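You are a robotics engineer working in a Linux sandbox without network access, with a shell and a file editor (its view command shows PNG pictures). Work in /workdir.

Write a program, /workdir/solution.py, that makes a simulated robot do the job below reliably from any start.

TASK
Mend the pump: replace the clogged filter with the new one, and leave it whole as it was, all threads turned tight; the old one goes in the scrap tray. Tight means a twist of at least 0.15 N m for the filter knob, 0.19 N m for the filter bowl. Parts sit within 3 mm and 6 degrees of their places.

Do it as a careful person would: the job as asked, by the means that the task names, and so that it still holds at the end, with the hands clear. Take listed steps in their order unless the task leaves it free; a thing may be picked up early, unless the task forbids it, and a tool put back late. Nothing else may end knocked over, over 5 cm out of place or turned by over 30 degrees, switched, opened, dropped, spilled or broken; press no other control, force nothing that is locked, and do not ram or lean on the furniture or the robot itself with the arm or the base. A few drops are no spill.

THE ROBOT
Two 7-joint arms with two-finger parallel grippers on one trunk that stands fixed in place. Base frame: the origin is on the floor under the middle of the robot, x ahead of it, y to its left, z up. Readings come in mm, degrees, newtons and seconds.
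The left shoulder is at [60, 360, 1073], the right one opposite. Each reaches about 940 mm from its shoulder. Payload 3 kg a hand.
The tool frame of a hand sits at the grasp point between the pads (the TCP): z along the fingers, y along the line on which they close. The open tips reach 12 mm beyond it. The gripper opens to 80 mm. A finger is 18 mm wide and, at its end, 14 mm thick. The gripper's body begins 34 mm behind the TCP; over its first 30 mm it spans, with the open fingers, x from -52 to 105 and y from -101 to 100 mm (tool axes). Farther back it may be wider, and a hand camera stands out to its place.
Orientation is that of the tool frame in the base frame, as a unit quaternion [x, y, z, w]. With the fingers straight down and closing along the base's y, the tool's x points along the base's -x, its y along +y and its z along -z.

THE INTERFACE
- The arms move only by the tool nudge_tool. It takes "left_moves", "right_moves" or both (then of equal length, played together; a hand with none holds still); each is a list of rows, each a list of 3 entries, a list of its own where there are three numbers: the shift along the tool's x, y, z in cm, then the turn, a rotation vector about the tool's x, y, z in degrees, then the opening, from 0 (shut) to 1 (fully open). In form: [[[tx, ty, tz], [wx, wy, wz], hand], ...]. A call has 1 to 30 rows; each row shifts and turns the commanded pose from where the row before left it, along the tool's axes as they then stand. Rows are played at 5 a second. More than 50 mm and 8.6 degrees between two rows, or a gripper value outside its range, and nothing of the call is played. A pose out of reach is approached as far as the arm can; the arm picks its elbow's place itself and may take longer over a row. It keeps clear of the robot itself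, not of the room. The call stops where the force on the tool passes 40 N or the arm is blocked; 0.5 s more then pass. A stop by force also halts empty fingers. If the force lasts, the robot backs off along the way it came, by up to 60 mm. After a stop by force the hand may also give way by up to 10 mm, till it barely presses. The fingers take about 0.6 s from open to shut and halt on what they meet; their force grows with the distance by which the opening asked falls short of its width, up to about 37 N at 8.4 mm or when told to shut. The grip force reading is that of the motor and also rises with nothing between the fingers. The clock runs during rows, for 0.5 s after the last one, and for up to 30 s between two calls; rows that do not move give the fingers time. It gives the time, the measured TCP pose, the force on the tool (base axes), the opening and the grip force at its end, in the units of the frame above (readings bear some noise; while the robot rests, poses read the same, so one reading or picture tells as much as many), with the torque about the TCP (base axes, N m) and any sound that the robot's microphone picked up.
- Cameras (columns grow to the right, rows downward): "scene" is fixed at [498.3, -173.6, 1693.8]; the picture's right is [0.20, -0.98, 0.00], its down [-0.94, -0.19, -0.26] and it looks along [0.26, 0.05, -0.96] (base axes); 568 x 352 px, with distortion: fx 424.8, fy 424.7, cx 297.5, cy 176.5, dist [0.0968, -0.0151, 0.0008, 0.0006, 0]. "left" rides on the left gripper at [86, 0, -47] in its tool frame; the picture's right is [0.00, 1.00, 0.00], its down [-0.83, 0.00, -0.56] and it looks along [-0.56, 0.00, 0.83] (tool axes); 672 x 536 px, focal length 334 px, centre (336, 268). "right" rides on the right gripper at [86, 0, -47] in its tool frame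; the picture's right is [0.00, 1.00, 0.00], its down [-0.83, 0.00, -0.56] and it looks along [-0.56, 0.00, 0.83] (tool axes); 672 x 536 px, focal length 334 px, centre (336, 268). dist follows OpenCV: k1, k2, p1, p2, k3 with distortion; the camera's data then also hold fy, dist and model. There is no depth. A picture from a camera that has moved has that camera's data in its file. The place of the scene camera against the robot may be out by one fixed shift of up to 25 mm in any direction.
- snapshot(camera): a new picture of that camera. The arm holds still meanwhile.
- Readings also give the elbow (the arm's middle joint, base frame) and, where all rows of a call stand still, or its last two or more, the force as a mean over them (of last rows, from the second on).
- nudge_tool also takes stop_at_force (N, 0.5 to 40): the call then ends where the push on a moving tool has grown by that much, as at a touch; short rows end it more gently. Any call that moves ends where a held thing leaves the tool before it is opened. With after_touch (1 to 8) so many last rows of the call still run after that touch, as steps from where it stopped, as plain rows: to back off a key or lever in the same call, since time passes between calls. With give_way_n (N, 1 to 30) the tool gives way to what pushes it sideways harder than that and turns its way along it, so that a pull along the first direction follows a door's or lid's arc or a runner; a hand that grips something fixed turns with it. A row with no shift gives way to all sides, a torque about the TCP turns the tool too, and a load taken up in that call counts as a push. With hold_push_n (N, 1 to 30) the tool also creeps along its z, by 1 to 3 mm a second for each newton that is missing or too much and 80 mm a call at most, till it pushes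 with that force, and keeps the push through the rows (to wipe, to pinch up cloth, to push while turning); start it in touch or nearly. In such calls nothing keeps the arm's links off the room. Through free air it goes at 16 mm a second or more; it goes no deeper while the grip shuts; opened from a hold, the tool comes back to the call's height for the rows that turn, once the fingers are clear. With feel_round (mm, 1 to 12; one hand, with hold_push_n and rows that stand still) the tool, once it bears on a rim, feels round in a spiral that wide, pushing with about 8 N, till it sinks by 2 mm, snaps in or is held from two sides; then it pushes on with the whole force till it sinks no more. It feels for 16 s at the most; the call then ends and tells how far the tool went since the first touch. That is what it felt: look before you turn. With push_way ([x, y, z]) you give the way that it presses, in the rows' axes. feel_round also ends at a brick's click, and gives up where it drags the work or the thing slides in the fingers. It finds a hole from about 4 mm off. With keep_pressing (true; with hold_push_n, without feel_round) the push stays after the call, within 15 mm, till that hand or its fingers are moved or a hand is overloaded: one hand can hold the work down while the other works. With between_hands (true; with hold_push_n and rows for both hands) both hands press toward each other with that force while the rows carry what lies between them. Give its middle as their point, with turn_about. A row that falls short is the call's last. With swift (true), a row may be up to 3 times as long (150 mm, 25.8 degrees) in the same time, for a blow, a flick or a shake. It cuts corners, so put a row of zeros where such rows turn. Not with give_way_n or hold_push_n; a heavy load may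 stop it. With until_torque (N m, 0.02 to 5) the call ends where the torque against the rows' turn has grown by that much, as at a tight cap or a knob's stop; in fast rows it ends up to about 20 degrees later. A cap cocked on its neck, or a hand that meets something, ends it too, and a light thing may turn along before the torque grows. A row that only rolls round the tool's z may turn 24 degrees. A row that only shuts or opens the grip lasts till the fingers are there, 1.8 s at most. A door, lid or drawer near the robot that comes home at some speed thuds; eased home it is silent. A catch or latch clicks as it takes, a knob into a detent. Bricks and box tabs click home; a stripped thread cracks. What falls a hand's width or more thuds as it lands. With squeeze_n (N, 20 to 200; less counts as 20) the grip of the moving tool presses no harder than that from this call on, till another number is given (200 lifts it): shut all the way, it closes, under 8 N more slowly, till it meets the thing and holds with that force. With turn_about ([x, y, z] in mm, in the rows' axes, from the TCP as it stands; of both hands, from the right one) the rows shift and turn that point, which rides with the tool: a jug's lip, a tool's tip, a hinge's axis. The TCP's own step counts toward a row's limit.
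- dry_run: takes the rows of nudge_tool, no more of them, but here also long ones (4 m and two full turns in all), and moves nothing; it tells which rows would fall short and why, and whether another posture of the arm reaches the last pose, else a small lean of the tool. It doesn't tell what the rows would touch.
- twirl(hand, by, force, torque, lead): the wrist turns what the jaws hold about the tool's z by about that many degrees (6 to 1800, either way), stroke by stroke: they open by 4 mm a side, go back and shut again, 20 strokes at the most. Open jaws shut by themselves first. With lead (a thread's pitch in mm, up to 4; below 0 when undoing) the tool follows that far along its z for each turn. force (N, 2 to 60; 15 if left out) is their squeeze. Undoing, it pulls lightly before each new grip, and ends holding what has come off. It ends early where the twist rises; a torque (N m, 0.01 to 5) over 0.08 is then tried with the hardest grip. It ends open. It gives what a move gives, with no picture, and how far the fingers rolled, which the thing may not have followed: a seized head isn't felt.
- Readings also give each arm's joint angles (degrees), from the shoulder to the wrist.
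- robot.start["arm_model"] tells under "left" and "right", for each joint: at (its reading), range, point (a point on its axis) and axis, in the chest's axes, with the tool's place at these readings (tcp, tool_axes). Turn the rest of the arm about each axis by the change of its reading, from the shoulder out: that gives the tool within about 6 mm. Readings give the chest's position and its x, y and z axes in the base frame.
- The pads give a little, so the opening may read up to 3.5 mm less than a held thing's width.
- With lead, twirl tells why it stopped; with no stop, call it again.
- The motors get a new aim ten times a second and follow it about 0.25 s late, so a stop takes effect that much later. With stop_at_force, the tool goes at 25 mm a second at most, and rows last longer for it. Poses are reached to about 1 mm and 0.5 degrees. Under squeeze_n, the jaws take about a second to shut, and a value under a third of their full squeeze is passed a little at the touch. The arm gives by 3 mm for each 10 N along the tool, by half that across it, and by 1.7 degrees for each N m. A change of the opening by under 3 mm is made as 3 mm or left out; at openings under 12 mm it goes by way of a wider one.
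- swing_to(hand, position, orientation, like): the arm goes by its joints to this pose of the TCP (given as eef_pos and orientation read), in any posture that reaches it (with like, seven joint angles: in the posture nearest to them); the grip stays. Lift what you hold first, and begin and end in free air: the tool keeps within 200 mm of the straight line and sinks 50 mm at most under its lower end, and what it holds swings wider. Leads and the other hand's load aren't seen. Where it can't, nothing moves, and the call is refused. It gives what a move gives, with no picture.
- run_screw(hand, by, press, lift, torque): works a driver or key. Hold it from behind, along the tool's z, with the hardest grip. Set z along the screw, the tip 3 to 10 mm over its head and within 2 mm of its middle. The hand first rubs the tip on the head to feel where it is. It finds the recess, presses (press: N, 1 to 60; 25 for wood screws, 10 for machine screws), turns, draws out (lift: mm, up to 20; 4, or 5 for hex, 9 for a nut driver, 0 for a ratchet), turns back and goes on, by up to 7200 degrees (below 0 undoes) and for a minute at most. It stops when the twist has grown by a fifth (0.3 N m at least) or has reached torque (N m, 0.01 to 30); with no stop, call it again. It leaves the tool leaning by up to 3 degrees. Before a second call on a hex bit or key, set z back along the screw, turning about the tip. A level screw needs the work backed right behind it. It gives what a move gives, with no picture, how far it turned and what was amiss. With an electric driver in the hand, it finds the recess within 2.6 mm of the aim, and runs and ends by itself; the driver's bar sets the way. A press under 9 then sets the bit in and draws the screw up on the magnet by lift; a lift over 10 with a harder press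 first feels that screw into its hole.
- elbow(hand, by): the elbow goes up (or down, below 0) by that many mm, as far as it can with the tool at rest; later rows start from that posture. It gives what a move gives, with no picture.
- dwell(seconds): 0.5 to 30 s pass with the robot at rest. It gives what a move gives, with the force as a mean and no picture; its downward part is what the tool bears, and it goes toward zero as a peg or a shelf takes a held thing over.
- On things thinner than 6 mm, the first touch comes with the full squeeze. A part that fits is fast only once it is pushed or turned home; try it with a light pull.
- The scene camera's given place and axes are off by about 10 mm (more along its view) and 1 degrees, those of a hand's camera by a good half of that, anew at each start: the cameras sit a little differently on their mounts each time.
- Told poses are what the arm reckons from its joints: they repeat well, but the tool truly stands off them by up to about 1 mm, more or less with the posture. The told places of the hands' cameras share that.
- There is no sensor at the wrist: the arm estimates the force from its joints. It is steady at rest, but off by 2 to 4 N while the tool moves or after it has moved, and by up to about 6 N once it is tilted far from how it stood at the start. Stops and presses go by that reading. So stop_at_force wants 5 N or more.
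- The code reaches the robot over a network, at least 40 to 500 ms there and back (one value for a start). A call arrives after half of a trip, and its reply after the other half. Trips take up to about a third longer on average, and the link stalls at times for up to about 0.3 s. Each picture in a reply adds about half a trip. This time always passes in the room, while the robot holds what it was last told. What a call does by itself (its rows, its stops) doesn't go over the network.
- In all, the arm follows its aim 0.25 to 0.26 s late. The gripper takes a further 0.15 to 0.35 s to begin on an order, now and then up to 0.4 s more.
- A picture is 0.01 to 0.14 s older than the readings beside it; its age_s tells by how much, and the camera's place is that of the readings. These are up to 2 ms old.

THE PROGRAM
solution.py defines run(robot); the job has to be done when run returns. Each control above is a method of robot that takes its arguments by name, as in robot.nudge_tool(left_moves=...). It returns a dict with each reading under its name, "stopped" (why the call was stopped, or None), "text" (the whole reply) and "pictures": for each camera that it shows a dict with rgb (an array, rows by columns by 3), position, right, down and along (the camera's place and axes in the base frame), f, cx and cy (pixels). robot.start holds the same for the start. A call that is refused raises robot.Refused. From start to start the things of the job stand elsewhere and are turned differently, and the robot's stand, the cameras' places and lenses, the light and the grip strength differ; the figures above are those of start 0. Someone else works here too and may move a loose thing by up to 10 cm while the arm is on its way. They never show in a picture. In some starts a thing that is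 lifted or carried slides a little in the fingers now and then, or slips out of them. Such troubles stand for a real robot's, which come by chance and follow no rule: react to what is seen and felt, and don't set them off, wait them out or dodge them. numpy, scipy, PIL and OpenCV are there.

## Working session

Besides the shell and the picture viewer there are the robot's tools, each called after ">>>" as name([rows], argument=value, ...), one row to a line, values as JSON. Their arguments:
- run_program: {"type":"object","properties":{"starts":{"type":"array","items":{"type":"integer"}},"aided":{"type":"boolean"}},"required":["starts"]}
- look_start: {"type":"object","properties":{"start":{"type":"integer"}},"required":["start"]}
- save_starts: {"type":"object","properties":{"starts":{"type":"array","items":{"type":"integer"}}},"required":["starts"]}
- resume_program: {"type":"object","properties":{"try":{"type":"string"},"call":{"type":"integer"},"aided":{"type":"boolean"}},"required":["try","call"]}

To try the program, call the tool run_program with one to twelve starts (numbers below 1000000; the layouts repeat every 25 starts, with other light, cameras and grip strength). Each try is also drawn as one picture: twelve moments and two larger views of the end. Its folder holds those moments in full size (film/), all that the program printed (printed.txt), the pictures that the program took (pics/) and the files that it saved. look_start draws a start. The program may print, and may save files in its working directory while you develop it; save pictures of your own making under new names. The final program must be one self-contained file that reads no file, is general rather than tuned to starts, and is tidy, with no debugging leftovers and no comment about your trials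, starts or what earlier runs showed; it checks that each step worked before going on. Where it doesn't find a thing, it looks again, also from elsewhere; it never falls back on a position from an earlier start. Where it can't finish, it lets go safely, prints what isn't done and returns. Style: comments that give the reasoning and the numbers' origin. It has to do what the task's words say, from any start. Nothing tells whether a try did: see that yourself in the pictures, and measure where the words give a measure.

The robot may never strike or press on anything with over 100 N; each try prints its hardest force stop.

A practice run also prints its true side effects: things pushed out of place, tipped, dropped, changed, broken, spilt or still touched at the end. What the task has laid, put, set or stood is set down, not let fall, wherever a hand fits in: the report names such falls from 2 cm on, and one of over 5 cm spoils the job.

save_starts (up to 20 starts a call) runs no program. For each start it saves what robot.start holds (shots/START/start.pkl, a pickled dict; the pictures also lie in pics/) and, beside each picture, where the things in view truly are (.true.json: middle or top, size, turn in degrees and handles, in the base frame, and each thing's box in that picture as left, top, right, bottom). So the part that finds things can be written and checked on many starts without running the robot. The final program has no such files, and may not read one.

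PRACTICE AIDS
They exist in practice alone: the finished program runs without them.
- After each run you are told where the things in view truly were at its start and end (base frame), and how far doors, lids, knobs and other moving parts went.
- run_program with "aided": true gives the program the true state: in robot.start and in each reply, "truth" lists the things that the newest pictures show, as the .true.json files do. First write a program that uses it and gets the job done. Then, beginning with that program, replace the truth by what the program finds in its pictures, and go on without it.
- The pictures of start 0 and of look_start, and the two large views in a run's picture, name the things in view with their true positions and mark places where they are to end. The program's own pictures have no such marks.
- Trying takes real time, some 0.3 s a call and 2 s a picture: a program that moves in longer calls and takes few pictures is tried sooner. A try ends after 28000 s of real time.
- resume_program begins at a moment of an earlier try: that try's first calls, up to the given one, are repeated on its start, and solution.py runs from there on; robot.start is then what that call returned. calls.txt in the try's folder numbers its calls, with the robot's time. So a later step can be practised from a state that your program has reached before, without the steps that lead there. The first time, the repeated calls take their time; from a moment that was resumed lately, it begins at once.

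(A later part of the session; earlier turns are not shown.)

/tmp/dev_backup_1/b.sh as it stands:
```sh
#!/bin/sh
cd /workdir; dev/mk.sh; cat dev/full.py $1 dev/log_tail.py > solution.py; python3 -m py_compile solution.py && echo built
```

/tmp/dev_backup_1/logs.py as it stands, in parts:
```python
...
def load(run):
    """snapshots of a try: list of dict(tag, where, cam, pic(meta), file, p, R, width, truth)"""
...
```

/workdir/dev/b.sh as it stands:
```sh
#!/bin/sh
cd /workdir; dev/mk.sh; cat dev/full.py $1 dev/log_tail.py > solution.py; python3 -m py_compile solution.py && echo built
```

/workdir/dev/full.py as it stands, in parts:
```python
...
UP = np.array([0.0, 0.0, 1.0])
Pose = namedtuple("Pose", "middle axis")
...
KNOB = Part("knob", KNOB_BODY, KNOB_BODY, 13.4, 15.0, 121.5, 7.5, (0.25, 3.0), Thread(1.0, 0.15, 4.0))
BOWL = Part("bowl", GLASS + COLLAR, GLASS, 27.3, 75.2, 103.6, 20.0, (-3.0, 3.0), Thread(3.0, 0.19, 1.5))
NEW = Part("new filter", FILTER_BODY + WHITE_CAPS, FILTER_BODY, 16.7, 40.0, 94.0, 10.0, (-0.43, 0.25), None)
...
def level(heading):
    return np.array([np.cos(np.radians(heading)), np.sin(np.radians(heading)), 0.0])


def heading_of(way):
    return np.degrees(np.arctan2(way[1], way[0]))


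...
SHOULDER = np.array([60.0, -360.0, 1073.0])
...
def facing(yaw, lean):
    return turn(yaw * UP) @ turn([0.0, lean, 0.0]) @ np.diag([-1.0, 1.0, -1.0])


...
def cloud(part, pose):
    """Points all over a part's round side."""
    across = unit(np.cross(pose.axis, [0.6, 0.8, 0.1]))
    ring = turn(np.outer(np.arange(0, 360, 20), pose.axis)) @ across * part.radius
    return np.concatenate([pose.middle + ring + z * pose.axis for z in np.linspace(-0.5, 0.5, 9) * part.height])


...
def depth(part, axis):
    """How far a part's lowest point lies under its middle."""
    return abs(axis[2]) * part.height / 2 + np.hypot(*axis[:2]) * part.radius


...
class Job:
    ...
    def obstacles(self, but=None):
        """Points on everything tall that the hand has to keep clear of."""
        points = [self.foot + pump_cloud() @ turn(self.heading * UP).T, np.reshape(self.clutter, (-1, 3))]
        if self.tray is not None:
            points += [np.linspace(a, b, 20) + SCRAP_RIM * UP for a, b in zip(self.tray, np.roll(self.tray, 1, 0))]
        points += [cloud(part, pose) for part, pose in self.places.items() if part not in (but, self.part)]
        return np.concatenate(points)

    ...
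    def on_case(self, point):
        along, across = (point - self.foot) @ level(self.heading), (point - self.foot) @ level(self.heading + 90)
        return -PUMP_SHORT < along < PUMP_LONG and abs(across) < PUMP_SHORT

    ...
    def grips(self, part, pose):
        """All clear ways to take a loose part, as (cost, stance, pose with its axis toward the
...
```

```bash
cd /workdir; sed -n 371,710p dev/p4_job.py
```

```text
        self.failed_grips.append(stance.yaw)
        stance = shifted(stance, now.middle - pose.middle)
        stance = at_height(stance, max(stance.tcp[2], self.height(2.5 + hand_drop(stance.lean))))
        self.arm.go(shifted(stance, 40 * UP), within=1.0)
        self.take(part, now, stance)
        self.failed_grips = []

    def take(self, part, pose, stance):
        """Feel down round a part to the given stance and shut the jaws on it."""
        if not self.arm.feel(stance.tcp - self.arm.tcp, 2.5):
            self.arm.go(stance, within=0.7)
        elif self.arm.tcp[2] > stance.tcp[2] + 2.5:
            raise Mishap(f"the fingers came down on something at the {part.name}")
        self.arm.jaws(0)
        held = in_hand(pose, self.arm.stance)
        # The pads give by up to 3.5, and by its ends the knob is 6 thinner beside its hub.
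        if not (-8 if by_ends(held) else -4.5) < self.arm.width - span(part, held) < 3:
            raise Mishap(f"the fingers did not shut on the {part.name}")
        self.part, self.held = part, held

    def lost_grip(self):
        return self.part is not None and self.arm.width < span(self.part, self.held) / 3

    def check_grip(self):
        if self.lost_grip():
            raise Mishap(f"the {self.part.name} is no longer in the fingers")

    def note_held(self, view):
        """Follow a slide in the fingers. One view tells little about a shift along its own line
        of sight, so the known pose is kept unless another fits clearly better."""
        tool, shape = self.arm.tool, self.part.shape
        known = Pose(self.arm.tcp + tool @ self.held.middle, tool @ self.held.axis)
        still, slid = (settle(view, shape, known, play(shift, tilt, tool))
                       for shift, tilt in (((0.5, 0.3, 0.4), (0.5, 0.7, 0)), ((3, 0.3, 3), (0.5, 5, 0))))
        best = slid if support(view, shape, slid) > max(support(view, shape, still) + 0.1, LIKELY) else still
        self.held = Pose((best.middle - self.arm.tcp) @ tool, best.axis @ tool)

    def held_pose(self):
        return Pose(self.arm.tcp + self.arm.tool @ self.held.middle, self.arm.tool @ self.held.axis)

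    def let_go(self):
        """Open the jaws, and note where the part is left if there was one."""
        if self.part is not None:
            self.places[self.part], self.part = self.held_pose(), None
        self.arm.jaws(min(80.0, self.arm.width + GAPE))

    def landing(self, middle, floor, yaw, lean):
        """The stance at which the held part meets a level floor at that place, or gets as near
        to it as the hand's own corners allow."""
        low = depth(self.part, facing(yaw, lean) @ self.held.axis)
        stance = holding(self.held, np.r_[middle[:2], floor + low], yaw, lean)
        return at_height(stance, max(stance.tcp[2], floor + hand_drop(lean) + 3))

    def set_down(self, stance):
        """Lower the held part until it touches, let go, and draw back along the fingers."""
        self.over(stance)
        self.arm.go(shifted(stance, 35 * UP), stride=25)
        self.check_grip()
        spare = np.clip(stance.tcp[2] - self.height(hand_drop(stance.lean) + 3), 0, 10)
        touched = self.arm.feel((stance.tcp[2] - spare - self.arm.tcp[2]) * UP, spare + 3)
        if self.arm.tcp[2] > stance.tcp[2] + 10 or spare > 6 and not touched:
            self.clutter.append(self.held_pose().middle)
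            raise Mishap(f"the place for the {self.part.name} is not as it looked")
        self.let_go()
        self.arm.go(shifted(self.arm.stance, -40 * self.arm.tool[:, 2]), stride=12)

    def park(self):
        """Stand the held part on free table near the pump. Above all the place is to be far in
        from the edge, as a part that slips out can tumble a hand's length."""
        lean, work_area = lean_to_set_down(self.held), np.r_[SHOULDER[:2] + [550, 0], self.foot[2]]
        spots = grid(work_area, 480, 6)
        bare = bare_table(self.overviews, spots)
        taken, table = spots[~bare], largest_patch(spots[bare], 6)
        others = [pose for part, pose in self.places.items() if part is not self.part]
        points, boxes, choices = self.obstacles(), hand_boxes(80.0), []
        for spot in grid(work_area, 300, 20):
            free = min(apart(taken, spot).min(), apart(points, spot).min() - 25)
            if free > 40 and 430 < apart(spot, SHOULDER) < 720:
                crowding = sum(max(0, 140 - apart(spot, pose.middle)) for pose in others)  # 140 leaves the palm free
                cost = apart(spot, self.foot) / 2 + 2 * crowding - 2 * min(inside(table, spot), 190) - min(free, 70)
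                # Leaning far, the arm only reaches with the hand's back to one side.
                for rank, yaw in enumerate((0.0, 90.0, -70.0, 180.0) if lean < 20 else (90.0, -70.0, 130.0)):
                    stance = self.landing(spot, self.foot[2], yaw, lean)
                    if clearance(stance, boxes, points) > 25:
                        choices.append((cost + 20 * rank, stance))
        self.set_down(*self.first_in_reach(choices))

    def fetch(self, part, pose):
        """Get a loose part upright into the hand. One that lies takes a second or third grip,
        and so does one from the pump's top, where it may have leant on something."""
        for _ in range(TRIES):
            self.pick_up(part, pose)
            if angle(self.held.axis, -UP) < 8 and not self.on_case(pose.middle):
                return
            self.park()
            pose = self.find(part)
        raise Mishap(f"the {part.name} will not stand")

    # ------------------------------------------------------------ work on the stem

    def straddle(self, part, yaw=0.0):
        """Grip a part on the stem exactly on the stem's axis: turning about any other line
        would drag the pump along. Gives how far the part stands over its seat."""
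        pose = self.on_stem(self.visit_stem(yaw), part)
        if pose is None:
            raise Mishap(f"the {part.name} is not on the pump")
        self.places[part] = pose
        middle = np.r_[self.foot[:2], pose.middle[2]]
        self.arm.opening = 2 * part.radius + GAPE
        self.arm.go(Stance(middle + (part.height / 2 + 20) * UP, yaw, 0.0), within=1.0, stride=15)
        self.take(part, pose, Stance(middle + part.grip * UP, yaw, 0.0))
        return pose.middle[2] - self.height(part.seat)

    def twirl(self, way):
        """A minute of strokes on (way 1) or off (-1) the thread; gives why they ended early.
        The twist is limited both ways: a part can also catch at the top of its thread, and
        0.8 N m turns the whole pump."""
        part, self.part = self.part, None
        stopped = self.arm.call("twirl", hand=self.arm.side, by=1800 * way, force=18,
                                lead=way * part.thread.pitch, torque=part.thread.tight)
        if "come off" in stopped:
            self.arm.jaws(0)
            self.part = part
        else:
            self.arm.jaws(2 * part.radius + GAPE)
        return stopped

    def draw_off(self):
        """Lift the held part off the stem; False, with the jaws open, if it is still fast.
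        The pull is watched, as the pump is light enough to come up with it, and it begins very
        slowly, as the last bit of a thread catches at a jerk."""
        if self.arm.feel(5 * UP, stride=0.3) or self.arm.feel(7 * UP):
            self.let_go()
            return False
        self.rise()
        return True

    def unscrew(self, part):
        """Undo a part and lift it off."""
        for _ in range(TRIES):
            above = self.straddle(part)
            if above > THREAD_LENGTH - 1:
                if self.draw_off():
                    return
                self.straddle(part)
            elif above < 1.5:
                self.arm.roll(-40)  # a tight thread wants the hardest grip until it is slack
            if "come off" in self.twirl(-1) and self.draw_off():
                return
        raise Mishap(f"the {part.name} does not come off")

    def line_up(self):
        """Bring the held part upright over the stem, with both seen in one picture."""
        for _ in range(TRIES):
            stance = holding(self.held, self.foot + (CARRY + self.part.height / 2) * UP, 0.0, slant(self.held))
            if apart(self.arm.tcp, stance.tcp) > 10:
                self.over(stance)
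            self.arm.go(stance, within=1.0)
            self.check_grip()
            view = self.arm.look()
            self.note_held(view)
            if not self.note_stem(view, 10):
                self.visit_stem()
            elif apart(self.held_pose().middle, self.foot) < 3 and abs(slant(self.held) - stance.lean) < 3:
                return
        raise Mishap(f"the {self.part.name} cannot be lined up")

    def lower_onto_stem(self):
        """Lower the held part onto the stem as far as it goes by itself, and let go."""
        self.line_up()
        part, lean = self.part, slant(self.held)
        rest = part.seat + (THREAD_LENGTH if part.thread else 0)
        # The knob would fall off the stud's tip, 4 over its rest; the others are caught by then.
        leeway = 2.0 if part is KNOB else 5.0
        self.arm.go(holding(self.held, self.foot + (CARRY - 6 + part.height / 2) * UP, 0.0, lean), within=0.5)
        self.arm.feel(holding(self.held, self.foot + (rest - 8) * UP, 0.0, lean).tcp - self.arm.tcp, 8 + leeway)
        for _ in range(2):
            if self.held_pose().middle[2] > self.height(rest + leeway):
                self.arm.play([(STILL, STILL)] * 3, hold_push_n=8, feel_round=4)
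        self.check_grip()
        if self.held_pose().middle[2] < self.height(rest + leeway):
            self.let_go()
        elif self.draw_off():
            raise Mishap(f"the {part.name} does not go onto the stem")

    def screw_home(self, part):
        """Run a part down its thread until the twist rises and a touch finds it at its seat.
        One that gets no lower has caught askew or not at all, and is taken off for a new start."""
        above = np.inf
        for _ in range(TRIES):
            self.straddle(part)
            twist_rose = self.twirl(1)
            before, above = above, self.feel_top(part, 15.0) - self.height(part.seat + part.height / 2)
            if twist_rose and above < 1.0:
                return
            if above > max(1.0, before - 0.5):
                self.unscrew(part)
                break
        raise Mishap(f"the {part.name} does not run down its thread")

    def tighten(self, part):
        """Turn on in small steps, reading the twist at rest. The reading has an offset that goes
        with the posture and wanders by 0.15 N m, so it is taken against the unloaded hand, and
        the aim is three times what the task asks: still too little to turn the pump. The pads
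        may slip on the knob before that; twice the task's twist has to be reached."""
        self.straddle(part, yaw=120.0)  # from here the wrist has half a turn to go
        readings = [self.arm.read("torque")[2]]
        while len(readings) <= 20 and readings[-1] - readings[0] < 3 * part.thread.tight:
            self.arm.roll(part.thread.stride)
            readings.append(self.arm.read("torque")[2])
        self.let_go()
        twist = max(readings) - (readings[0] + self.arm.read("torque")[2]) / 2
        self.rise()
        if twist < 2 * part.thread.tight:
            raise Mishap(f"the {part.name} does not get tight")
        print(f"The {part.name} took a twist of {twist:.2f} N m.")

    # ------------------------------------------------------------ the steps

    def take_off(self, part):
        """Take a threaded part off and stand it aside. One that has fallen clear stays where it
        is until it is needed."""
        pose = self.find(part)
        if self.mounted(part, pose):
            self.unscrew(part)
        elif apart(pose.middle, self.foot) < 150:
            self.pick_up(part, pose)
        else:
            return
        self.park()

    def find_tray(self):
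        """Look at the scrap tray, first from near where it was last, and give that view."""
        stations = [Stance(outlook, yaw, 0.0) for yaw in (0.0, 60.0) for outlook in OUTLOOKS]
        if self.tray is not None:
            middle = self.tray.mean(0)
            spot = at_most(middle, min(apart(middle, SHOULDER) - 90, 730))
            stations.insert(0, Stance(np.r_[spot, self.height(TRAVEL + 20)], heading_of(middle - SHOULDER), 0.0))
        for station in stations:
            self.over(station)
            view = self.arm.look()
            if self.note_tray(view):
                return view
        raise Mishap("the scrap tray is not to be seen")

    def scrap(self):
        """Set the clogged filter down well inside the scrap tray, and see that it is there."""
        self.find_tray()
        pose = self.find(OLD)
        if inside(self.tray, pose.middle) > 10:
            return
        if not self.mounted(OLD, pose):
            self.pick_up(OLD, pose)
        else:
            self.straddle(OLD)
            if not self.draw_off():
                raise Mishap("the clogged filter is stuck")
        outward = heading_of(self.tray.mean(0) - SHOULDER)
        points, boxes, choices = self.obstacles(), hand_boxes(self.arm.width + GAPE), []
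        # The tray is at the end of the arm's reach; leaning the fingers outward adds to that.
        ways = (outward, -1), (outward + 180, 1), (outward - 30, -1)
        for spot, (yaw, sign), lean in product(grid(self.tray.mean(0), 45, 15), ways, range(0, 50, 10)):
            stance = self.landing(spot, self.height(TRAY_FLOOR), yaw, sign * lean)
            gap, margin = clearance(stance, boxes, points), inside(self.tray, spot)
            if gap > 5 and margin > 38 and yaw < YAWS[1]:
                choices.append((lean + abs(yaw) / 20 - margin / 2 - min(gap, 15), stance))
        self.set_down(*self.first_in_reach(choices))
        pose = self.pick_out(self.find_tray(), OLD, self.tray.mean(0), 100)
        if pose is None or inside(self.tray, pose.middle) < 10:
            raise Mishap("the clogged filter is not to be seen in the tray")
        self.places[OLD] = pose

    def put_on(self, part):
        pose = self.find(part)
        if not self.mounted(part, pose):
            self.fetch(part, pose)
            self.lower_onto_stem()
        if part.thread:
            self.screw_home(part)
            self.tighten(part)
        pose = self.on_stem(self.visit_stem(), part)
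        if pose is None or pose.middle[2] > self.height(part.seat + 2.5):
            raise Mishap(f"the {part.name} is not in its seat")

    def recover(self):
        """After a mishap: note where a lost part fell, put down one still held, and get clear."""
        self.arm.call("dwell", seconds=1.5)  # what fell has to come to rest
        if self.part is None or self.lost_grip():
            self.let_go()
        elif apart(self.arm.tcp, self.foot) > 15 or self.draw_off():
            self.park()
        if self.foot is not None:
            self.rise()

    def attempt(self, what, step, *arguments):
        for again in range(TRIES):
            try:
                if again:
                    self.recover()
                step(*arguments)
                return True
            except (Mishap, self.robot.Refused) as trouble:
                print(f"Trying to {what}: {trouble}.")
        return False

    def let_go_here(self):
        """The last resort for a part that could not be parked: stand it on what lies below."""
        if self.part is not None and not self.lost_grip():
            self.arm.feel((self.height(hand_drop(self.arm.stance.lean) + 3) - self.arm.tcp[2]) * UP)
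        self.let_go()
        self.rise()

    def withdraw(self):
        self.over(Stance(OUTLOOKS[0], 0.0, 0.0))


def run(robot):
    job = Job(robot)
    steps = [("move the left arm aside", Arm(robot, "left").go, Stance(LEFT_REST, 0.0, 0.0), 20.0),
             ("find the pump", job.find_pump),
             ("find the new filter", job.find, NEW),
             ("take the bowl off", job.take_off, BOWL),
             ("take the knob off", job.take_off, KNOB),
             ("put the clogged filter in the scrap tray", job.scrap),
             ("put the new filter on", job.put_on, NEW),
             ("screw the knob on tight", job.put_on, KNOB),
             ("screw the bowl on tight", job.put_on, BOWL),
             ("take the hand away", job.withdraw)]
    for number, step in enumerate(steps):
        if not job.attempt(*step):
            for last_resort in (job.recover, job.let_go_here):
                with suppress(Mishap, robot.Refused):
                    last_resort()
            print("Not done: " + "; ".join(what for what, *_ in steps[number:]) + ".")
            return
    print("Done: the filter is changed, and knob and bowl are tight.")
```

```bash
cd /workdir; dev/b.sh; cat dev/log_tail.py; cat dev/x_drop2.py; cat dev/res.py
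```

```text
built


# ---- development harness ----
import pickle as _pickle, sys as _sys, time as _time
_INJECT = globals().get('_INJECT')
class _Logged:
    def __init__(self, robot):
        self._r = robot; self.start = robot.start; self.Refused = robot.Refused
        self.log = [('start', {}, self._strip(robot.start))]
    @staticmethod
    def _strip(rep):
        out = {k: v for k, v in rep.items() if k != 'pictures'}
        out['pictures'] = {c: {k: v for k, v in p.items() if k != 'rgb'} for c, p in rep.get('pictures', {}).items()}
        return out
    def __getattr__(self, name):
        def call(**kw):
            f = _sys._getframe(1); names = []; job = None
            while f is not None and f.f_code.co_name not in ('run',):
                names.append(f.f_code.co_name); me = f.f_locals.get('self')
                if type(me).__name__ == 'Job': job = me
                f = f.f_back
            rep = getattr(self._r, name)(**kw)
            if _INJECT: rep = _INJECT(self._r, name, kw, rep, job, names) or rep
            kw = dict(kw); kw['_where'] = '<'.join(names); kw['_tag'] = '<'.join(n for n in names if n not in ('call', 'play', 'look', 'attempt')); kw['_cpu'] = _time.process_time()
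            if job is not None:
                kw['_job'] = dict(foot=None if job.foot is None else job.foot.copy(), heading=job.heading, tray=job.tray, mount=job.arm.mount.copy(), part=job.part and job.part.name,
                                  held=job.held and tuple(job.held), places={p.name: tuple(v) for p, v in job.places.items()})
            self.log.append((name, kw, self._strip(rep)))
            return rep
        return call
_run = run
def run(robot):
    w = _Logged(robot)
    try:
        _run(w)
    finally:
        _pickle.dump(w.log, open('log.pkl', 'wb'))
NAMES = {KNOB: "filter knob", NEW: "filter", BOWL: "filter bowl", OLD: "clogged filter"}
def _where(job, robot, part):
    rep = robot.snapshot(camera="right"); T = {t["name"]: t for t in rep["truth"]}
    if NAMES[part] not in T:
        T.update({t["name"]: t for t in robot.snapshot(camera="scene")["truth"]})
    t = T.get(NAMES[part]); p = T.get("vacuum therapy pump")
    return (t and ((np.array(t["centre"]) - job.foot).round().tolist(), t["tilt"])), p and (p["centre"][:2], p["yaw"])
def body(job, robot):
    part, held = job.part, job.held; a = job.arm
    job.survey()
    def place():
        pose = job.find(part)
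        if not job.mounted(part, pose):
            job.fetch(part, pose); job.lower_onto_stem()
    for off, way in PLAN:
        job.over(Stance(job.foot + off * level(job.heading + way), 0.0, 0.0))
        a.jaws(80)
        a.opening = 80.0; job.let_go(); a.call("dwell", seconds=2); job.rise()
        print(f"drop {off}/{way}:", _where(job, robot, part)); t0 = a.reply["clock"]
        if not job.attempt("place", place):
            print("FAILED"); break
        job.rise(); print(f"   after {a.reply['clock'] - t0:.0f}s:", _where(job, robot, part))
        if not job.attempt("lift", job.unscrew if part.thread else lambda p: (job.straddle(p), job.draw_off()), part):
            print("FAILED to lift"); break
"""res.py run call script -> solution.py that restores the Job's state at that call and runs script's body(job, robot)"""
import sys,pickle,numpy as np,subprocess
run,call,script=sys.argv[1],int(sys.argv[2]),sys.argv[3]
log=pickle.load(open(f'/workdir/runs/{run}/log.pkl','rb'))
j=log[call+1][1]['_job']
def L(x): return None if x is None else np.array(x).tolist()
code=f'''

def _restore(robot):
    job = Job(robot); P = {{p.name: p for p in (KNOB, BOWL, NEW, OLD)}}
    job.foot = np.array({L(j['foot'])}); job.heading = {j['heading']}; job.arm.mount[:] = {L(j['mount'])}
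    tray = {L(j['tray'])}; job.tray = None if tray is None else np.array(tray)
    job.places = {{P[k]: Pose(np.array(v[0]), np.array(v[1])) for k, v in {({k:L(v) for k,v in j['places'].items()})}.items()}}
    job.part = P.get({j['part']!r}); held = {L(j['held'])}
    job.held = held and Pose(np.array(held[0]), np.array(held[1]))
    job.arm.opening = 0.0 if job.part else job.arm.width
    return job

def run(robot):
    body(_restore(robot), robot)
'''
subprocess.run(['/workdir/dev/mk.sh'])
open('/workdir/solution.py','w').write(open('/workdir/dev/full.py').read()+code+open(script).read()+open('/workdir/dev/log_tail.py').read())
print('built from',log[call][1].get('_tag'))
```

>>> run_program(starts=[24,17,4,5], aided=true)

```text
start 24: the program ran to its end; ended at 956 s after 312 calls; force stops 0; side effects: none; picture: runs/040_start24/film.png
truly, at the start (base frame, mm): vacuum therapy pump middle [810.0, -133.0, 802.0], turned -114.0 degrees; filter middle [792.0, -389.0, 764.0], turned -79.0 degrees; filter knob middle [795.0, -166.0, 861.0], turned -114.0 degrees; filter bowl middle [795.0, -166.0, 844.0], turned -114.0 degrees; clogged filter middle [795.0, -166.0, 834.0], turned -114.0 degrees; scrap top [772.0, 79.0, 744.0], turned -82.0 degrees; scrap tray middle [772.0, 79.0, 754.0], turned -82.0 degrees
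truly, at the end (base frame, mm): vacuum therapy pump middle [808.0, -137.0, 802.0], turned -113.0 degrees; filter middle [795.0, -171.0, 834.0], turned -78.0 degrees; filter knob middle [794.0, -170.0, 861.0], turned 122.0 degrees; filter bowl middle [794.0, -170.0, 844.0], turned -29.0 degrees; clogged filter middle [757.0, 79.0, 764.0], turned -109.0 degrees; scrap top [772.0, 79.0, 744.0], turned -82.0 degrees; spares tray middle [840.0, -350.0, 746.0], turned -79.0 degrees
The knob took a twist of 0.42 N m.
The bowl took a twist of 0.86 N m.
Done: the filter is changed, and knob and bowl are tight.

start 17: the program crashed; ended at 470 s after 211 calls; force stops 0; side effects: none; picture: runs/040_start17/film.png
truly, at the start (base frame, mm): vacuum therapy pump middle [745.0, -132.0, 802.0], turned -45.0 degrees; filter middle [779.0, -410.0, 764.0], turned -81.0 degrees; filter knob middle [770.0, -157.0, 861.0], turned -45.0 degrees; filter bowl middle [770.0, -157.0, 844.0], turned -45.0 degrees; clogged filter middle [770.0, -157.0, 834.0], turned -45.0 degrees; scrap top [829.0, 87.0, 744.0], turned -96.0 degrees
truly, at the end (base frame, mm): vacuum therapy pump middle [745.0, -132.0, 802.0], turned -45.0 degrees; filter middle [771.0, -157.0, 834.0], turned -81.0 degrees; filter knob middle [669.0, -502.0, 747.0], turned -130.0 degrees; filter bowl middle [669.0, -262.0, 777.0], turned 135.0 degrees; clogged filter middle [801.0, 89.0, 764.0], turned -6.0 degrees; scrap top [829.0, 87.0, 744.0], turned -96.0 degrees; ribbed pale wheel middle [800.0, -630.0, 750.0], turned 9.0 degrees; spares tray middle [828.0, -372.0, 746.0], turned -81.0 degrees
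Trying to put the clogged filter in the scrap tray: it slipped out of the fingers.
Traceback (most recent call last):
  File "solution.py", line 1295, in run
    _run(w)
    ~~~~^^^
  File "solution.py", line 1254, in run
    if not job.attempt(*step):
           ~~~~~~~~~~~^^^^^^^
  File "solution.py", line 1224, in attempt
    step(*arguments)
    ~~~~^^^^^^^^^^^^
  File "solution.py", line 1200, in put_on
    self.fetch(part, pose)
    ~~~~~~~~~~^^^^^^^^^^^^
  File "solution.py", line 1016, in fetch
    self.pick_up(part, pose)
    ~~~~~~~~~~~~^^^^^^^^^^^^
  File "solution.py", line 914, in pick_up
    stance, pose = self.first_in_reach(self.grips(part, pose))
                   ~~~~~~~~~~~~~~~~~~~^^^^^^^^^^^^^^^^^^^^^^^^
  File "solution.py", line 699, in first_in_reach
    for _, stance, *rest in sorted(choices, key=lambda choice: choice[0]):
                            ~~~~~~^^^^^^^^^^^^^^^^^^^^^^^^^^^^^^^^^^^^^^^
  File "solution.py", line 895, in grips
    gap = clearance(stance, hand_boxes(opening), points)
  File "solution.py", line 445, in clearance
    return min(np.linalg.norm(np.maximum(0, np.maximum(low - local, local - high)), axis=1).min()
  File "solution.py", line 445, in <genexpr>
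    return min(np.linalg.norm(np.maximum(0, np.maximum(low - local, local - high)), axis=1).min()
               ~~~~~~~~~~~~~~~~~~~~~~~~~~~~~~~~~~~~~~~~~~~~~~~~~~~~~~~~~~~~~~~~~~~~~~~~~~~~~~~~^^
ValueError: zero-size array to reduction operation minimum which has no identity

start 4: the program ran to its end; ended at 833 s after 268 calls; force stops 0; side effects: none; picture: runs/040_start4/film.png
truly, at the start (base frame, mm): vacuum therapy pump middle [709.0, -143.0, 802.0], turned -88.0 degrees; filter middle [733.0, -374.0, 764.0], turned -112.0 degrees; filter knob middle [711.0, -179.0, 861.0], turned -88.0 degrees; filter bowl middle [711.0, -179.0, 844.0], turned -88.0 degrees; clogged filter middle [711.0, -179.0, 834.0], turned -88.0 degrees; scrap top [808.0, 107.0, 744.0], turned -109.0 degrees; scrap tray middle [808.0, 107.0, 754.0], turned -109.0 degrees
truly, at the end (base frame, mm): vacuum therapy pump middle [709.0, -143.0, 802.0], turned -88.0 degrees; filter middle [710.0, -179.0, 834.0], turned -110.0 degrees; filter knob middle [711.0, -179.0, 861.0], turned 158.0 degrees; filter bowl middle [608.0, -243.0, 768.0], turned -178.0 degrees; clogged filter middle [797.0, 95.0, 764.0], turned -55.0 degrees; scrap top [808.0, 107.0, 744.0], turned -109.0 degrees; spares tray middle [796.0, -366.0, 746.0], turned -112.0 degrees; scrap tray middle [808.0, 107.0, 754.0], turned -109.0 degrees
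The knob took a twist of 0.51 N m.
Trying to screw the bowl on tight: it slipped out of the fingers.
Trying to screw the bowl on tight: there is no clear way for the hand to get there.
Trying to screw the bowl on tight: there is no clear way for the hand to get there.
Trying to screw the bowl on tight: there is no clear way for the hand to get there.
Trying to screw the bowl on tight: there is no clear way for the hand to get there.
Trying to screw the bowl on tight: there is no clear way for the hand to get there.
Not done: screw the bowl on tight; take the hand away.

start 5: the program ran to its end; ended at 812 s after 307 calls; force stops 0; side effects: none; picture: runs/040_start5/film.png
truly, at the start (base frame, mm): vacuum therapy pump middle [773.0, -149.0, 802.0], turned -93.0 degrees; filter middle [763.0, -397.0, 764.0], turned -109.0 degrees; filter knob middle [771.0, -184.0, 861.0], turned -93.0 degrees; filter bowl middle [771.0, -184.0, 844.0], turned -93.0 degrees; clogged filter middle [771.0, -184.0, 834.0], turned -93.0 degrees; scrap top [830.0, 86.0, 744.0], turned -107.0 degrees; scrap tray middle [830.0, 86.0, 754.0], turned -107.0 degrees
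truly, at the end (base frame, mm): vacuum therapy pump middle [772.0, -149.0, 802.0], turned -94.0 degrees; filter middle [770.0, -185.0, 834.0], turned -108.0 degrees; filter knob middle [770.0, -185.0, 861.0], turned 146.0 degrees; filter bowl middle [770.0, -185.0, 844.0], turned 86.0 degrees; clogged filter middle [804.0, 89.0, 764.0], turned -62.0 degrees; scrap top [830.0, 86.0, 744.0], turned -107.0 degrees; spares tray middle [825.0, -386.0, 746.0], turned -109.0 degrees
The knob took a twist of 0.49 N m.
The bowl took a twist of 0.83 N m.
Done: the filter is changed, and knob and bowl are tight.
```

```bash
cd /workdir; python3 dev/trace.py runs/040_start4 235 270
```

```text
235 snaps sightings<find<put_on foot=[ 709.9 -177.5  739. ] P[709,-143,802]y-88 N[710,-179,834] K[711,-179,861] B[610,-300,777] O[797,95,764]
236 dry x1 OK
237 nudge go<over<pick_up<fetch<put_on t=756 p=[ 610.  -298.6  929.4] y=0 l=0 w=72.9
238 nudge go<pick_up<fetch<put_on t=757 p=[ 609.4 -298.9  846.2] y=0 l=0 w=72.9
239 snaps look_closely<pick_up<fetch<put_on foot=[ 709.9 -177.5  739. ] P[709,-143,802]y-88 N[710,-179,834] K[711,-179,861] B[610,-300,777] O[797,95,764]
240 nudge go<pick_up<fetch<put_on t=759 p=[ 609.4 -298.9  837.3] y=0 l=0 w=72.9
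241 nudge feel<take<pick_up<fetch<put_on t=762 p=[ 609.3 -299.   796.3] y=0 l=0 w=72.9
242 nudge go<take<pick_up<fetch<put_on t=763 p=[ 609.4 -299.   796.5] y=-0 l=0 w=72.9
243 nudge jaws<take<pick_up<fetch<put_on t=765 p=[ 609.4 -299.   796.4] y=-0 l=0 w=54.8
244 nudge go<over<line_up<lower_onto_stem<put_on t=767 p=[ 621.2 -284.9  855.3] y=-0 l=0 w=0.0 STOP stopped in row 5 (right hand): the held thing left the tool;
245 dwell recover t=770 p=[ 621.5 -284.7  855.4] y=-0 l=0 w=0.0
246 nudge jaws<let_go<recover t=771 p=[ 621.5 -284.7  855.4] y=-0 l=0 w=18.1
247 nudge go<rise<recover t=773 p=[ 621.  -284.9  929. ] y=-0 l=0 w=18.1
248 nudge go<over<sightings<find<put_on t=774 p=[ 620.7 -285.1  939. ] y=-0 l=0 w=18.1
249 snaps sightings<find<put_on foot=[ 709.9 -177.5  739. ] P[709,-143,802]y-88 N[710,-179,834] K[711,-179,861] B[608,-243,768]t90 O[797,95,764]
250 dwell recover t=781 p=[ 620.7 -285.1  939. ] y=-0 l=0 w=18.1
251 nudge jaws<let_go<recover t=782 p=[ 620.7 -285.   939. ] y=-0 l=0 w=35.9
252 nudge go<over<sightings<find<put_on t=784 p=[ 608.4 -241.9  938.9] y=-0 l=0 w=35.9
253 snaps sightings<find<put_on foot=[ 709.9 -177.5  739. ] P[709,-143,802]y-88 N[710,-179,834] K[711,-179,861] B[608,-243,768]t90 O[797,95,764]
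254 dwell recover t=793 p=[ 608.4 -241.8  938.8] y=-0 l=0 w=35.9
255 nudge jaws<let_go<recover t=794 p=[ 608.4 -241.8  938.8] y=-0 l=0 w=54.0
256 nudge go<over<sightings<find<put_on t=795 p=[ 607.2 -241.6  938.8] y=-0 l=0 w=54.0
257 snaps sightings<find<put_on foot=[ 709.9 -177.5  739. ] P[709,-143,802]y-88 N[710,-179,834] K[711,-179,861] B[608,-243,768]t90 O[797,95,764]
258 dwell recover t=805 p=[ 606.5 -241.6  938.8] y=-0 l=0 w=54.0
259 nudge jaws<let_go<recover t=807 p=[ 606.5 -241.5  938.9] y=-0 l=0 w=72.2
260 nudge go<over<sightings<find<put_on t=808 p=[ 607.5 -241.7  938.8] y=-0 l=0 w=72.2
261 snaps sightings<find<put_on foot=[ 709.9 -177.5  739. ] P[709,-143,802]y-88 N[710,-179,834] K[711,-179,861] B[608,-243,768]t90 O[797,95,764]
262 dwell recover t=818 p=[ 607.5 -241.6  939. ] y=-0 l=0 w=72.2
263 nudge jaws<let_go<recover t=819 p=[ 607.5 -241.7  939. ] y=0 l=0 w=79.9
264 nudge go<over<sightings<find<put_on t=820 p=[ 607.5 -241.7  939. ] y=-0 l=0 w=79.9
265 snaps sightings<find<put_on foot=[ 709.9 -177.5  739. ] P[709,-143,802]y-88 N[710,-179,834] K[711,-179,861] B[608,-243,768]t90 O[797,95,764]
266 dwell recover t=830 p=[ 607.5 -241.7  939. ] y=-0 l=0 w=79.9
267 nudge jaws<let_go<recover t=831 p=[ 607.5 -241.7  939. ] y=-0 l=0 w=79.9
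268 nudge jaws<let_go<let_go_here t=832 p=[ 607.5 -241.7  939. ] y=-0 l=0 w=79.9
```

View /workdir/runs/040_start4/film.png

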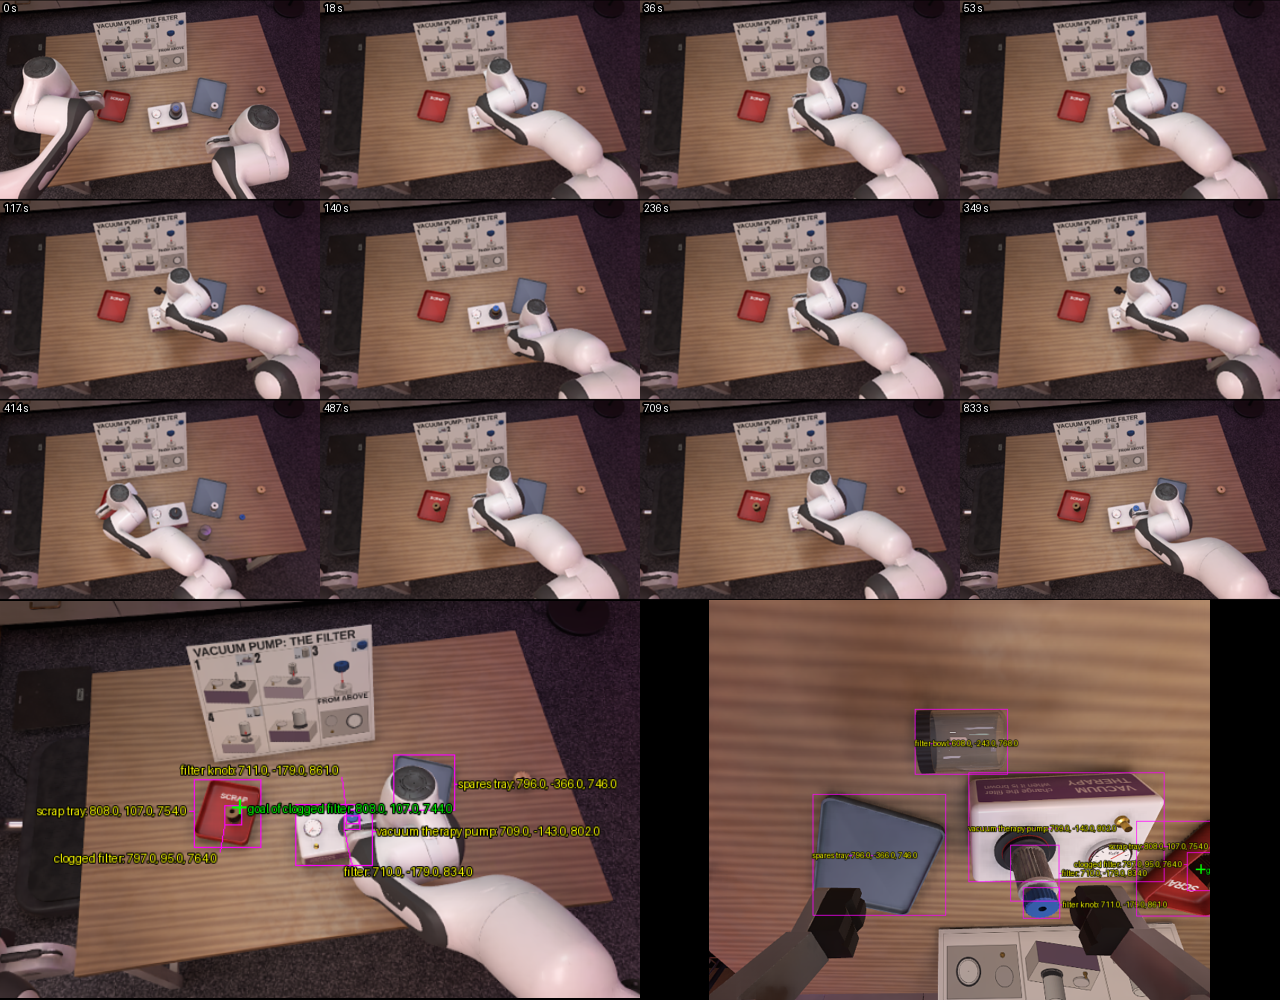

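```bash
cd /workdir; cat dev/ed.py dev/py; nproc; cat > dev/mc.py <<'EOF'
"""Coverage of Job.grips over random resting poses round and on the pump."""
import sys, importlib, numpy as np
from multiprocessing import Pool
import full as F
from full import *
class R: start={}
def case(seed):
    rng=np.random.default_rng(seed)
    part=[KNOB,BOWL,NEW][seed%3]; top=(seed//3)%4==0
    job=Job(R()); job.foot=np.array([760.,-170,740]); job.heading=rng.uniform(50,130)
    job.places={p:Pose(job.foot+p.seat*UP,UP) for p in {KNOB:[NEW],BOWL:[NEW,KNOB],NEW:[]}[part]}
    pts=job.obstacles()
    from scipy.spatial import cKDTree
    tree=cKDTree(pts)
    while True:
        lie=rng.random()<(0.7 if part is not KNOB else 0.15)
        axis=level(rng.uniform(0,360)) if lie else (UP if rng.random()<0.7 else -UP)
        if lie and rng.random()<0.4: axis=level(job.heading+90*rng.integers(4)+rng.normal()*4)
        a,c=rng.uniform(-140,210),rng.uniform(-140,140)
        m=job.foot+a*level(job.heading)+c*level(job.heading+90)+(depth(part,axis)+(60 if top else 0))*UP
        pose=Pose(m,axis); cl=cloud(part,pose)
        al,ac=(cl-job.foot)@level(job.heading),(cl-job.foot)@level(job.heading+90)
        d=np.hypot(np.maximum(0,np.maximum(-55-al,al-126)),np.maximum(0,abs(ac)-55)).min()
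        if top:
            if not job.on_case(m): continue
            hi=pts[pts[:,2]>job.foot[2]+61]
            if cKDTree(hi).query(np.r_[cl,[m]])[0].min()<3: continue
        elif not 0<d<45: continue
        break
    g=[x for x in job.grips(part,pose) if np.linalg.norm(x[1].tcp-207*facing(x[1].yaw,x[1].lean)[:,2]-SHOULDER)<800]
    return part.name,top,lie,len(g)>0,round(a),round(c),round(d),round((heading_of(axis)-job.heading)%360) if lie else axis[2], min([x[0] for x in g],default=-1)
if __name__=='__main__':
    import time;t=time.time()
    with Pool(4) as p: res=p.map(case,range(int(sys.argv[1])))
    for k in sorted({r[:3] for r in res}):
        rr=[r for r in res if r[:3]==k]; bad=[r[4:8] for r in rr if not r[3]]
        print(k,len(rr),'no grip',len(bad),bad[:5])
    print(time.time()-t)
EOF
cd dev; OMP_NUM_THREADS=1 ./py mc.py 600
```

```text
def edit(p, pairs):
    s=open(p).read()
    for a,b in pairs:
        assert s.count(a)==1,(s.count(a),a)
        s=s.replace(a,b)
    open(p,'w').write(s)
def between(p,start,end,new):
    s=open(p).read(); assert s.count(start)==1,(s.count(start),start); i=s.index(start); j=s.index(end,i) if end else len(s)
    open(p,'w').write(s[:i]+new+s[j:])
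H,V,A,J=('/workdir/dev/'+n for n in ('p1_head.py','p2_vis.py','p3_arm.py','p4_job.py'))
#!/bin/sh
cd /workdir; PYTHONPATH=$PYTHONPATH:/workdir/dev exec python3 "$@"
2
python3.13: can't open file '/workdir/mc.py': [Errno 2] No such file or directory
```

```bash
cd /workdir; sed -i 's/Pool(4)/Pool(2)/' dev/mc.py; OMP_NUM_THREADS=1 timeout 550 dev/py dev/mc.py 600
```

```text
('bowl', False, False) 45 no grip 0 []
('bowl', False, True) 105 no grip 51 [(78, -135, 34, 306), (83, -128, 43, 175), (-96, -44, 3, 300), (146, 99, 17, 179), (-44, 115, 31, 9)]
('bowl', True, False) 21 no grip 0 []
('bowl', True, True) 29 no grip 15 [(43, -51, 0, 174), (-52, -16, 0, 96), (46, 35, 0, 274), (-46, -47, 0, 317), (59, -50, 0, 318)]
('knob', False, False) 134 no grip 48 [(80, -106, 37, np.float64(1.0)), (-70, -58, 3, np.float64(1.0)), (50, -83, 15, np.float64(-1.0)), (91, -81, 12, np.float64(-1.0)), (135, -104, 37, np.float64(-1.0))]
('knob', False, True) 16 no grip 7 [(54, -70, 0, 223), (183, -63, 43, 92), (46, -105, 37, 244), (-16, -109, 41, 181), (-82, -18, 12, 227)]
('knob', True, False) 41 no grip 0 []
('knob', True, True) 9 no grip 0 []
('new filter', False, False) 34 no grip 10 [(0, -83, 11, np.float64(-1.0)), (163, -42, 20, np.float64(1.0)), (159, -16, 17, np.float64(1.0)), (88, -89, 18, np.float64(1.0)), (-45, -99, 28, np.float64(1.0))]
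('new filter', False, True) 116 no grip 47 [(88, -74, 1, 7), (3, -120, 41, 331), (184, 46, 37, 4), (40, -90, 10, 323), (80, -89, 8, 58)]
('new filter', True, False) 19 no grip 0 []
('new filter', True, True) 31 no grip 0 []
51.2268648147583
```

```bash
cd /workdir; sed -i 's/np.array(\[760.,-170,740\])/np.array([float(sys.argv[2]),-170,740])/; s/ if lie else axis\[2\]/ if lie else int(axis[2])/' dev/mc.py; OMP_NUM_THREADS=1 timeout 550 dev/py dev/mc.py 600 500; grep -h "slipped\|no longer" runs/*/printed.txt | sort | uniq -c; ls runs | wc -l
```

```text
('bowl', False, False) 45 no grip 0 []
('bowl', False, True) 105 no grip 28 [(-96, -44, 3, 300), (146, 99, 17, 179), (-44, 115, 31, 9), (137, 115, 30, 184), (-96, -53, 2, 319)]
('bowl', True, False) 21 no grip 0 []
('bowl', True, True) 29 no grip 14 [(43, -51, 0, 174), (-52, -16, 0, 96), (46, 35, 0, 274), (-46, -47, 0, 317), (-51, -16, 0, 113)]
('knob', False, False) 134 no grip 1 [(-9, -71, 3, -1)]
('knob', False, True) 16 no grip 2 [(54, -70, 0, 223), (-82, -18, 12, 227)]
('knob', True, False) 41 no grip 0 []
('knob', True, True) 9 no grip 0 []
('new filter', False, False) 34 no grip 0 []
('new filter', False, True) 116 no grip 10 [(40, -90, 10, 323), (80, -89, 8, 58), (74, -90, 10, 318), (20, -84, 6, 23), (37, 92, 11, 142)]
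('new filter', True, False) 19 no grip 0 []
('new filter', True, True) 31 no grip 0 []
48.473564863204956
      1 Trying to put the clogged filter in the scrap tray: it slipped out of the fingers.
      1 Trying to screw the bowl on tight: it slipped out of the fingers.
      1 Trying to screw the knob on tight: it slipped out of the fingers.
      2 Trying to take the bowl off: it slipped out of the fingers.
      1 Trying to take the knob off: it slipped out of the fingers.
69
```

```bash
cd /workdir; cat > /tmp/slips.py <<'EOF'
import glob,pickle,numpy as np
for f in sorted(glob.glob('/workdir/runs/*/log.pkl')):
    try: log=pickle.load(open(f,'rb'))
    except Exception as e: continue
    if len(log)<150: continue
    for i,(n,kw,rep) in enumerate(log):
        if 'left the tool' in (rep.get('stopped') or ''):
            j=kw.get('_job') or {}
            foot=j.get('foot')
            part=j.get('part')
            # later place
            later=None
            for n2,kw2,rep2 in log[i+1:i+14]:
                for t in rep2.get('truth',[]) or []:
                    if t['name']=={'knob':'filter knob','bowl':'filter bowl','new filter':'filter'}.get(part,part): later=(np.round(np.array(t['centre'])-foot).tolist(),t.get('tilt'))
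                if later and n2=='snapshot': break
            print(f.split('/')[-2],i,part,kw.get('_tag','')[:45],None if foot is None else np.round(np.array(rep['right_eef_pos'])-foot),later)
EOF
python3 /tmp/slips.py
```

```text
021_start17 93 knob go<set_down<park<take_off [-223.   12.   97.] ([-847.0, -377.0, -727.0], 90)
021_start9 61 bowl go<rise<draw_off<unscrew<take_off [  1.   0. 200.] ([-0.0, 0.0, 110.0], 0)
021_start9 75 bowl go<rise<draw_off<unscrew<take_off [ -0.   1. 200.] ([-0.0, 1.0, 110.0], 0)
023_start17 186 knob go<over<line_up<lower_onto_stem<put_on [ -86. -299.   67.] ([-93.0, -323.0, 7.0], 0)
040_start17 115 clogged filter go<over<set_down<scrap [ 14. 141.  89.] ([21.0, 123.0, 20.0], 0)
040_start4 244 bowl go<over<line_up<lower_onto_stem<put_on [ -89. -107.  116.] ([-102.0, -65.0, 29.0], 90)
```

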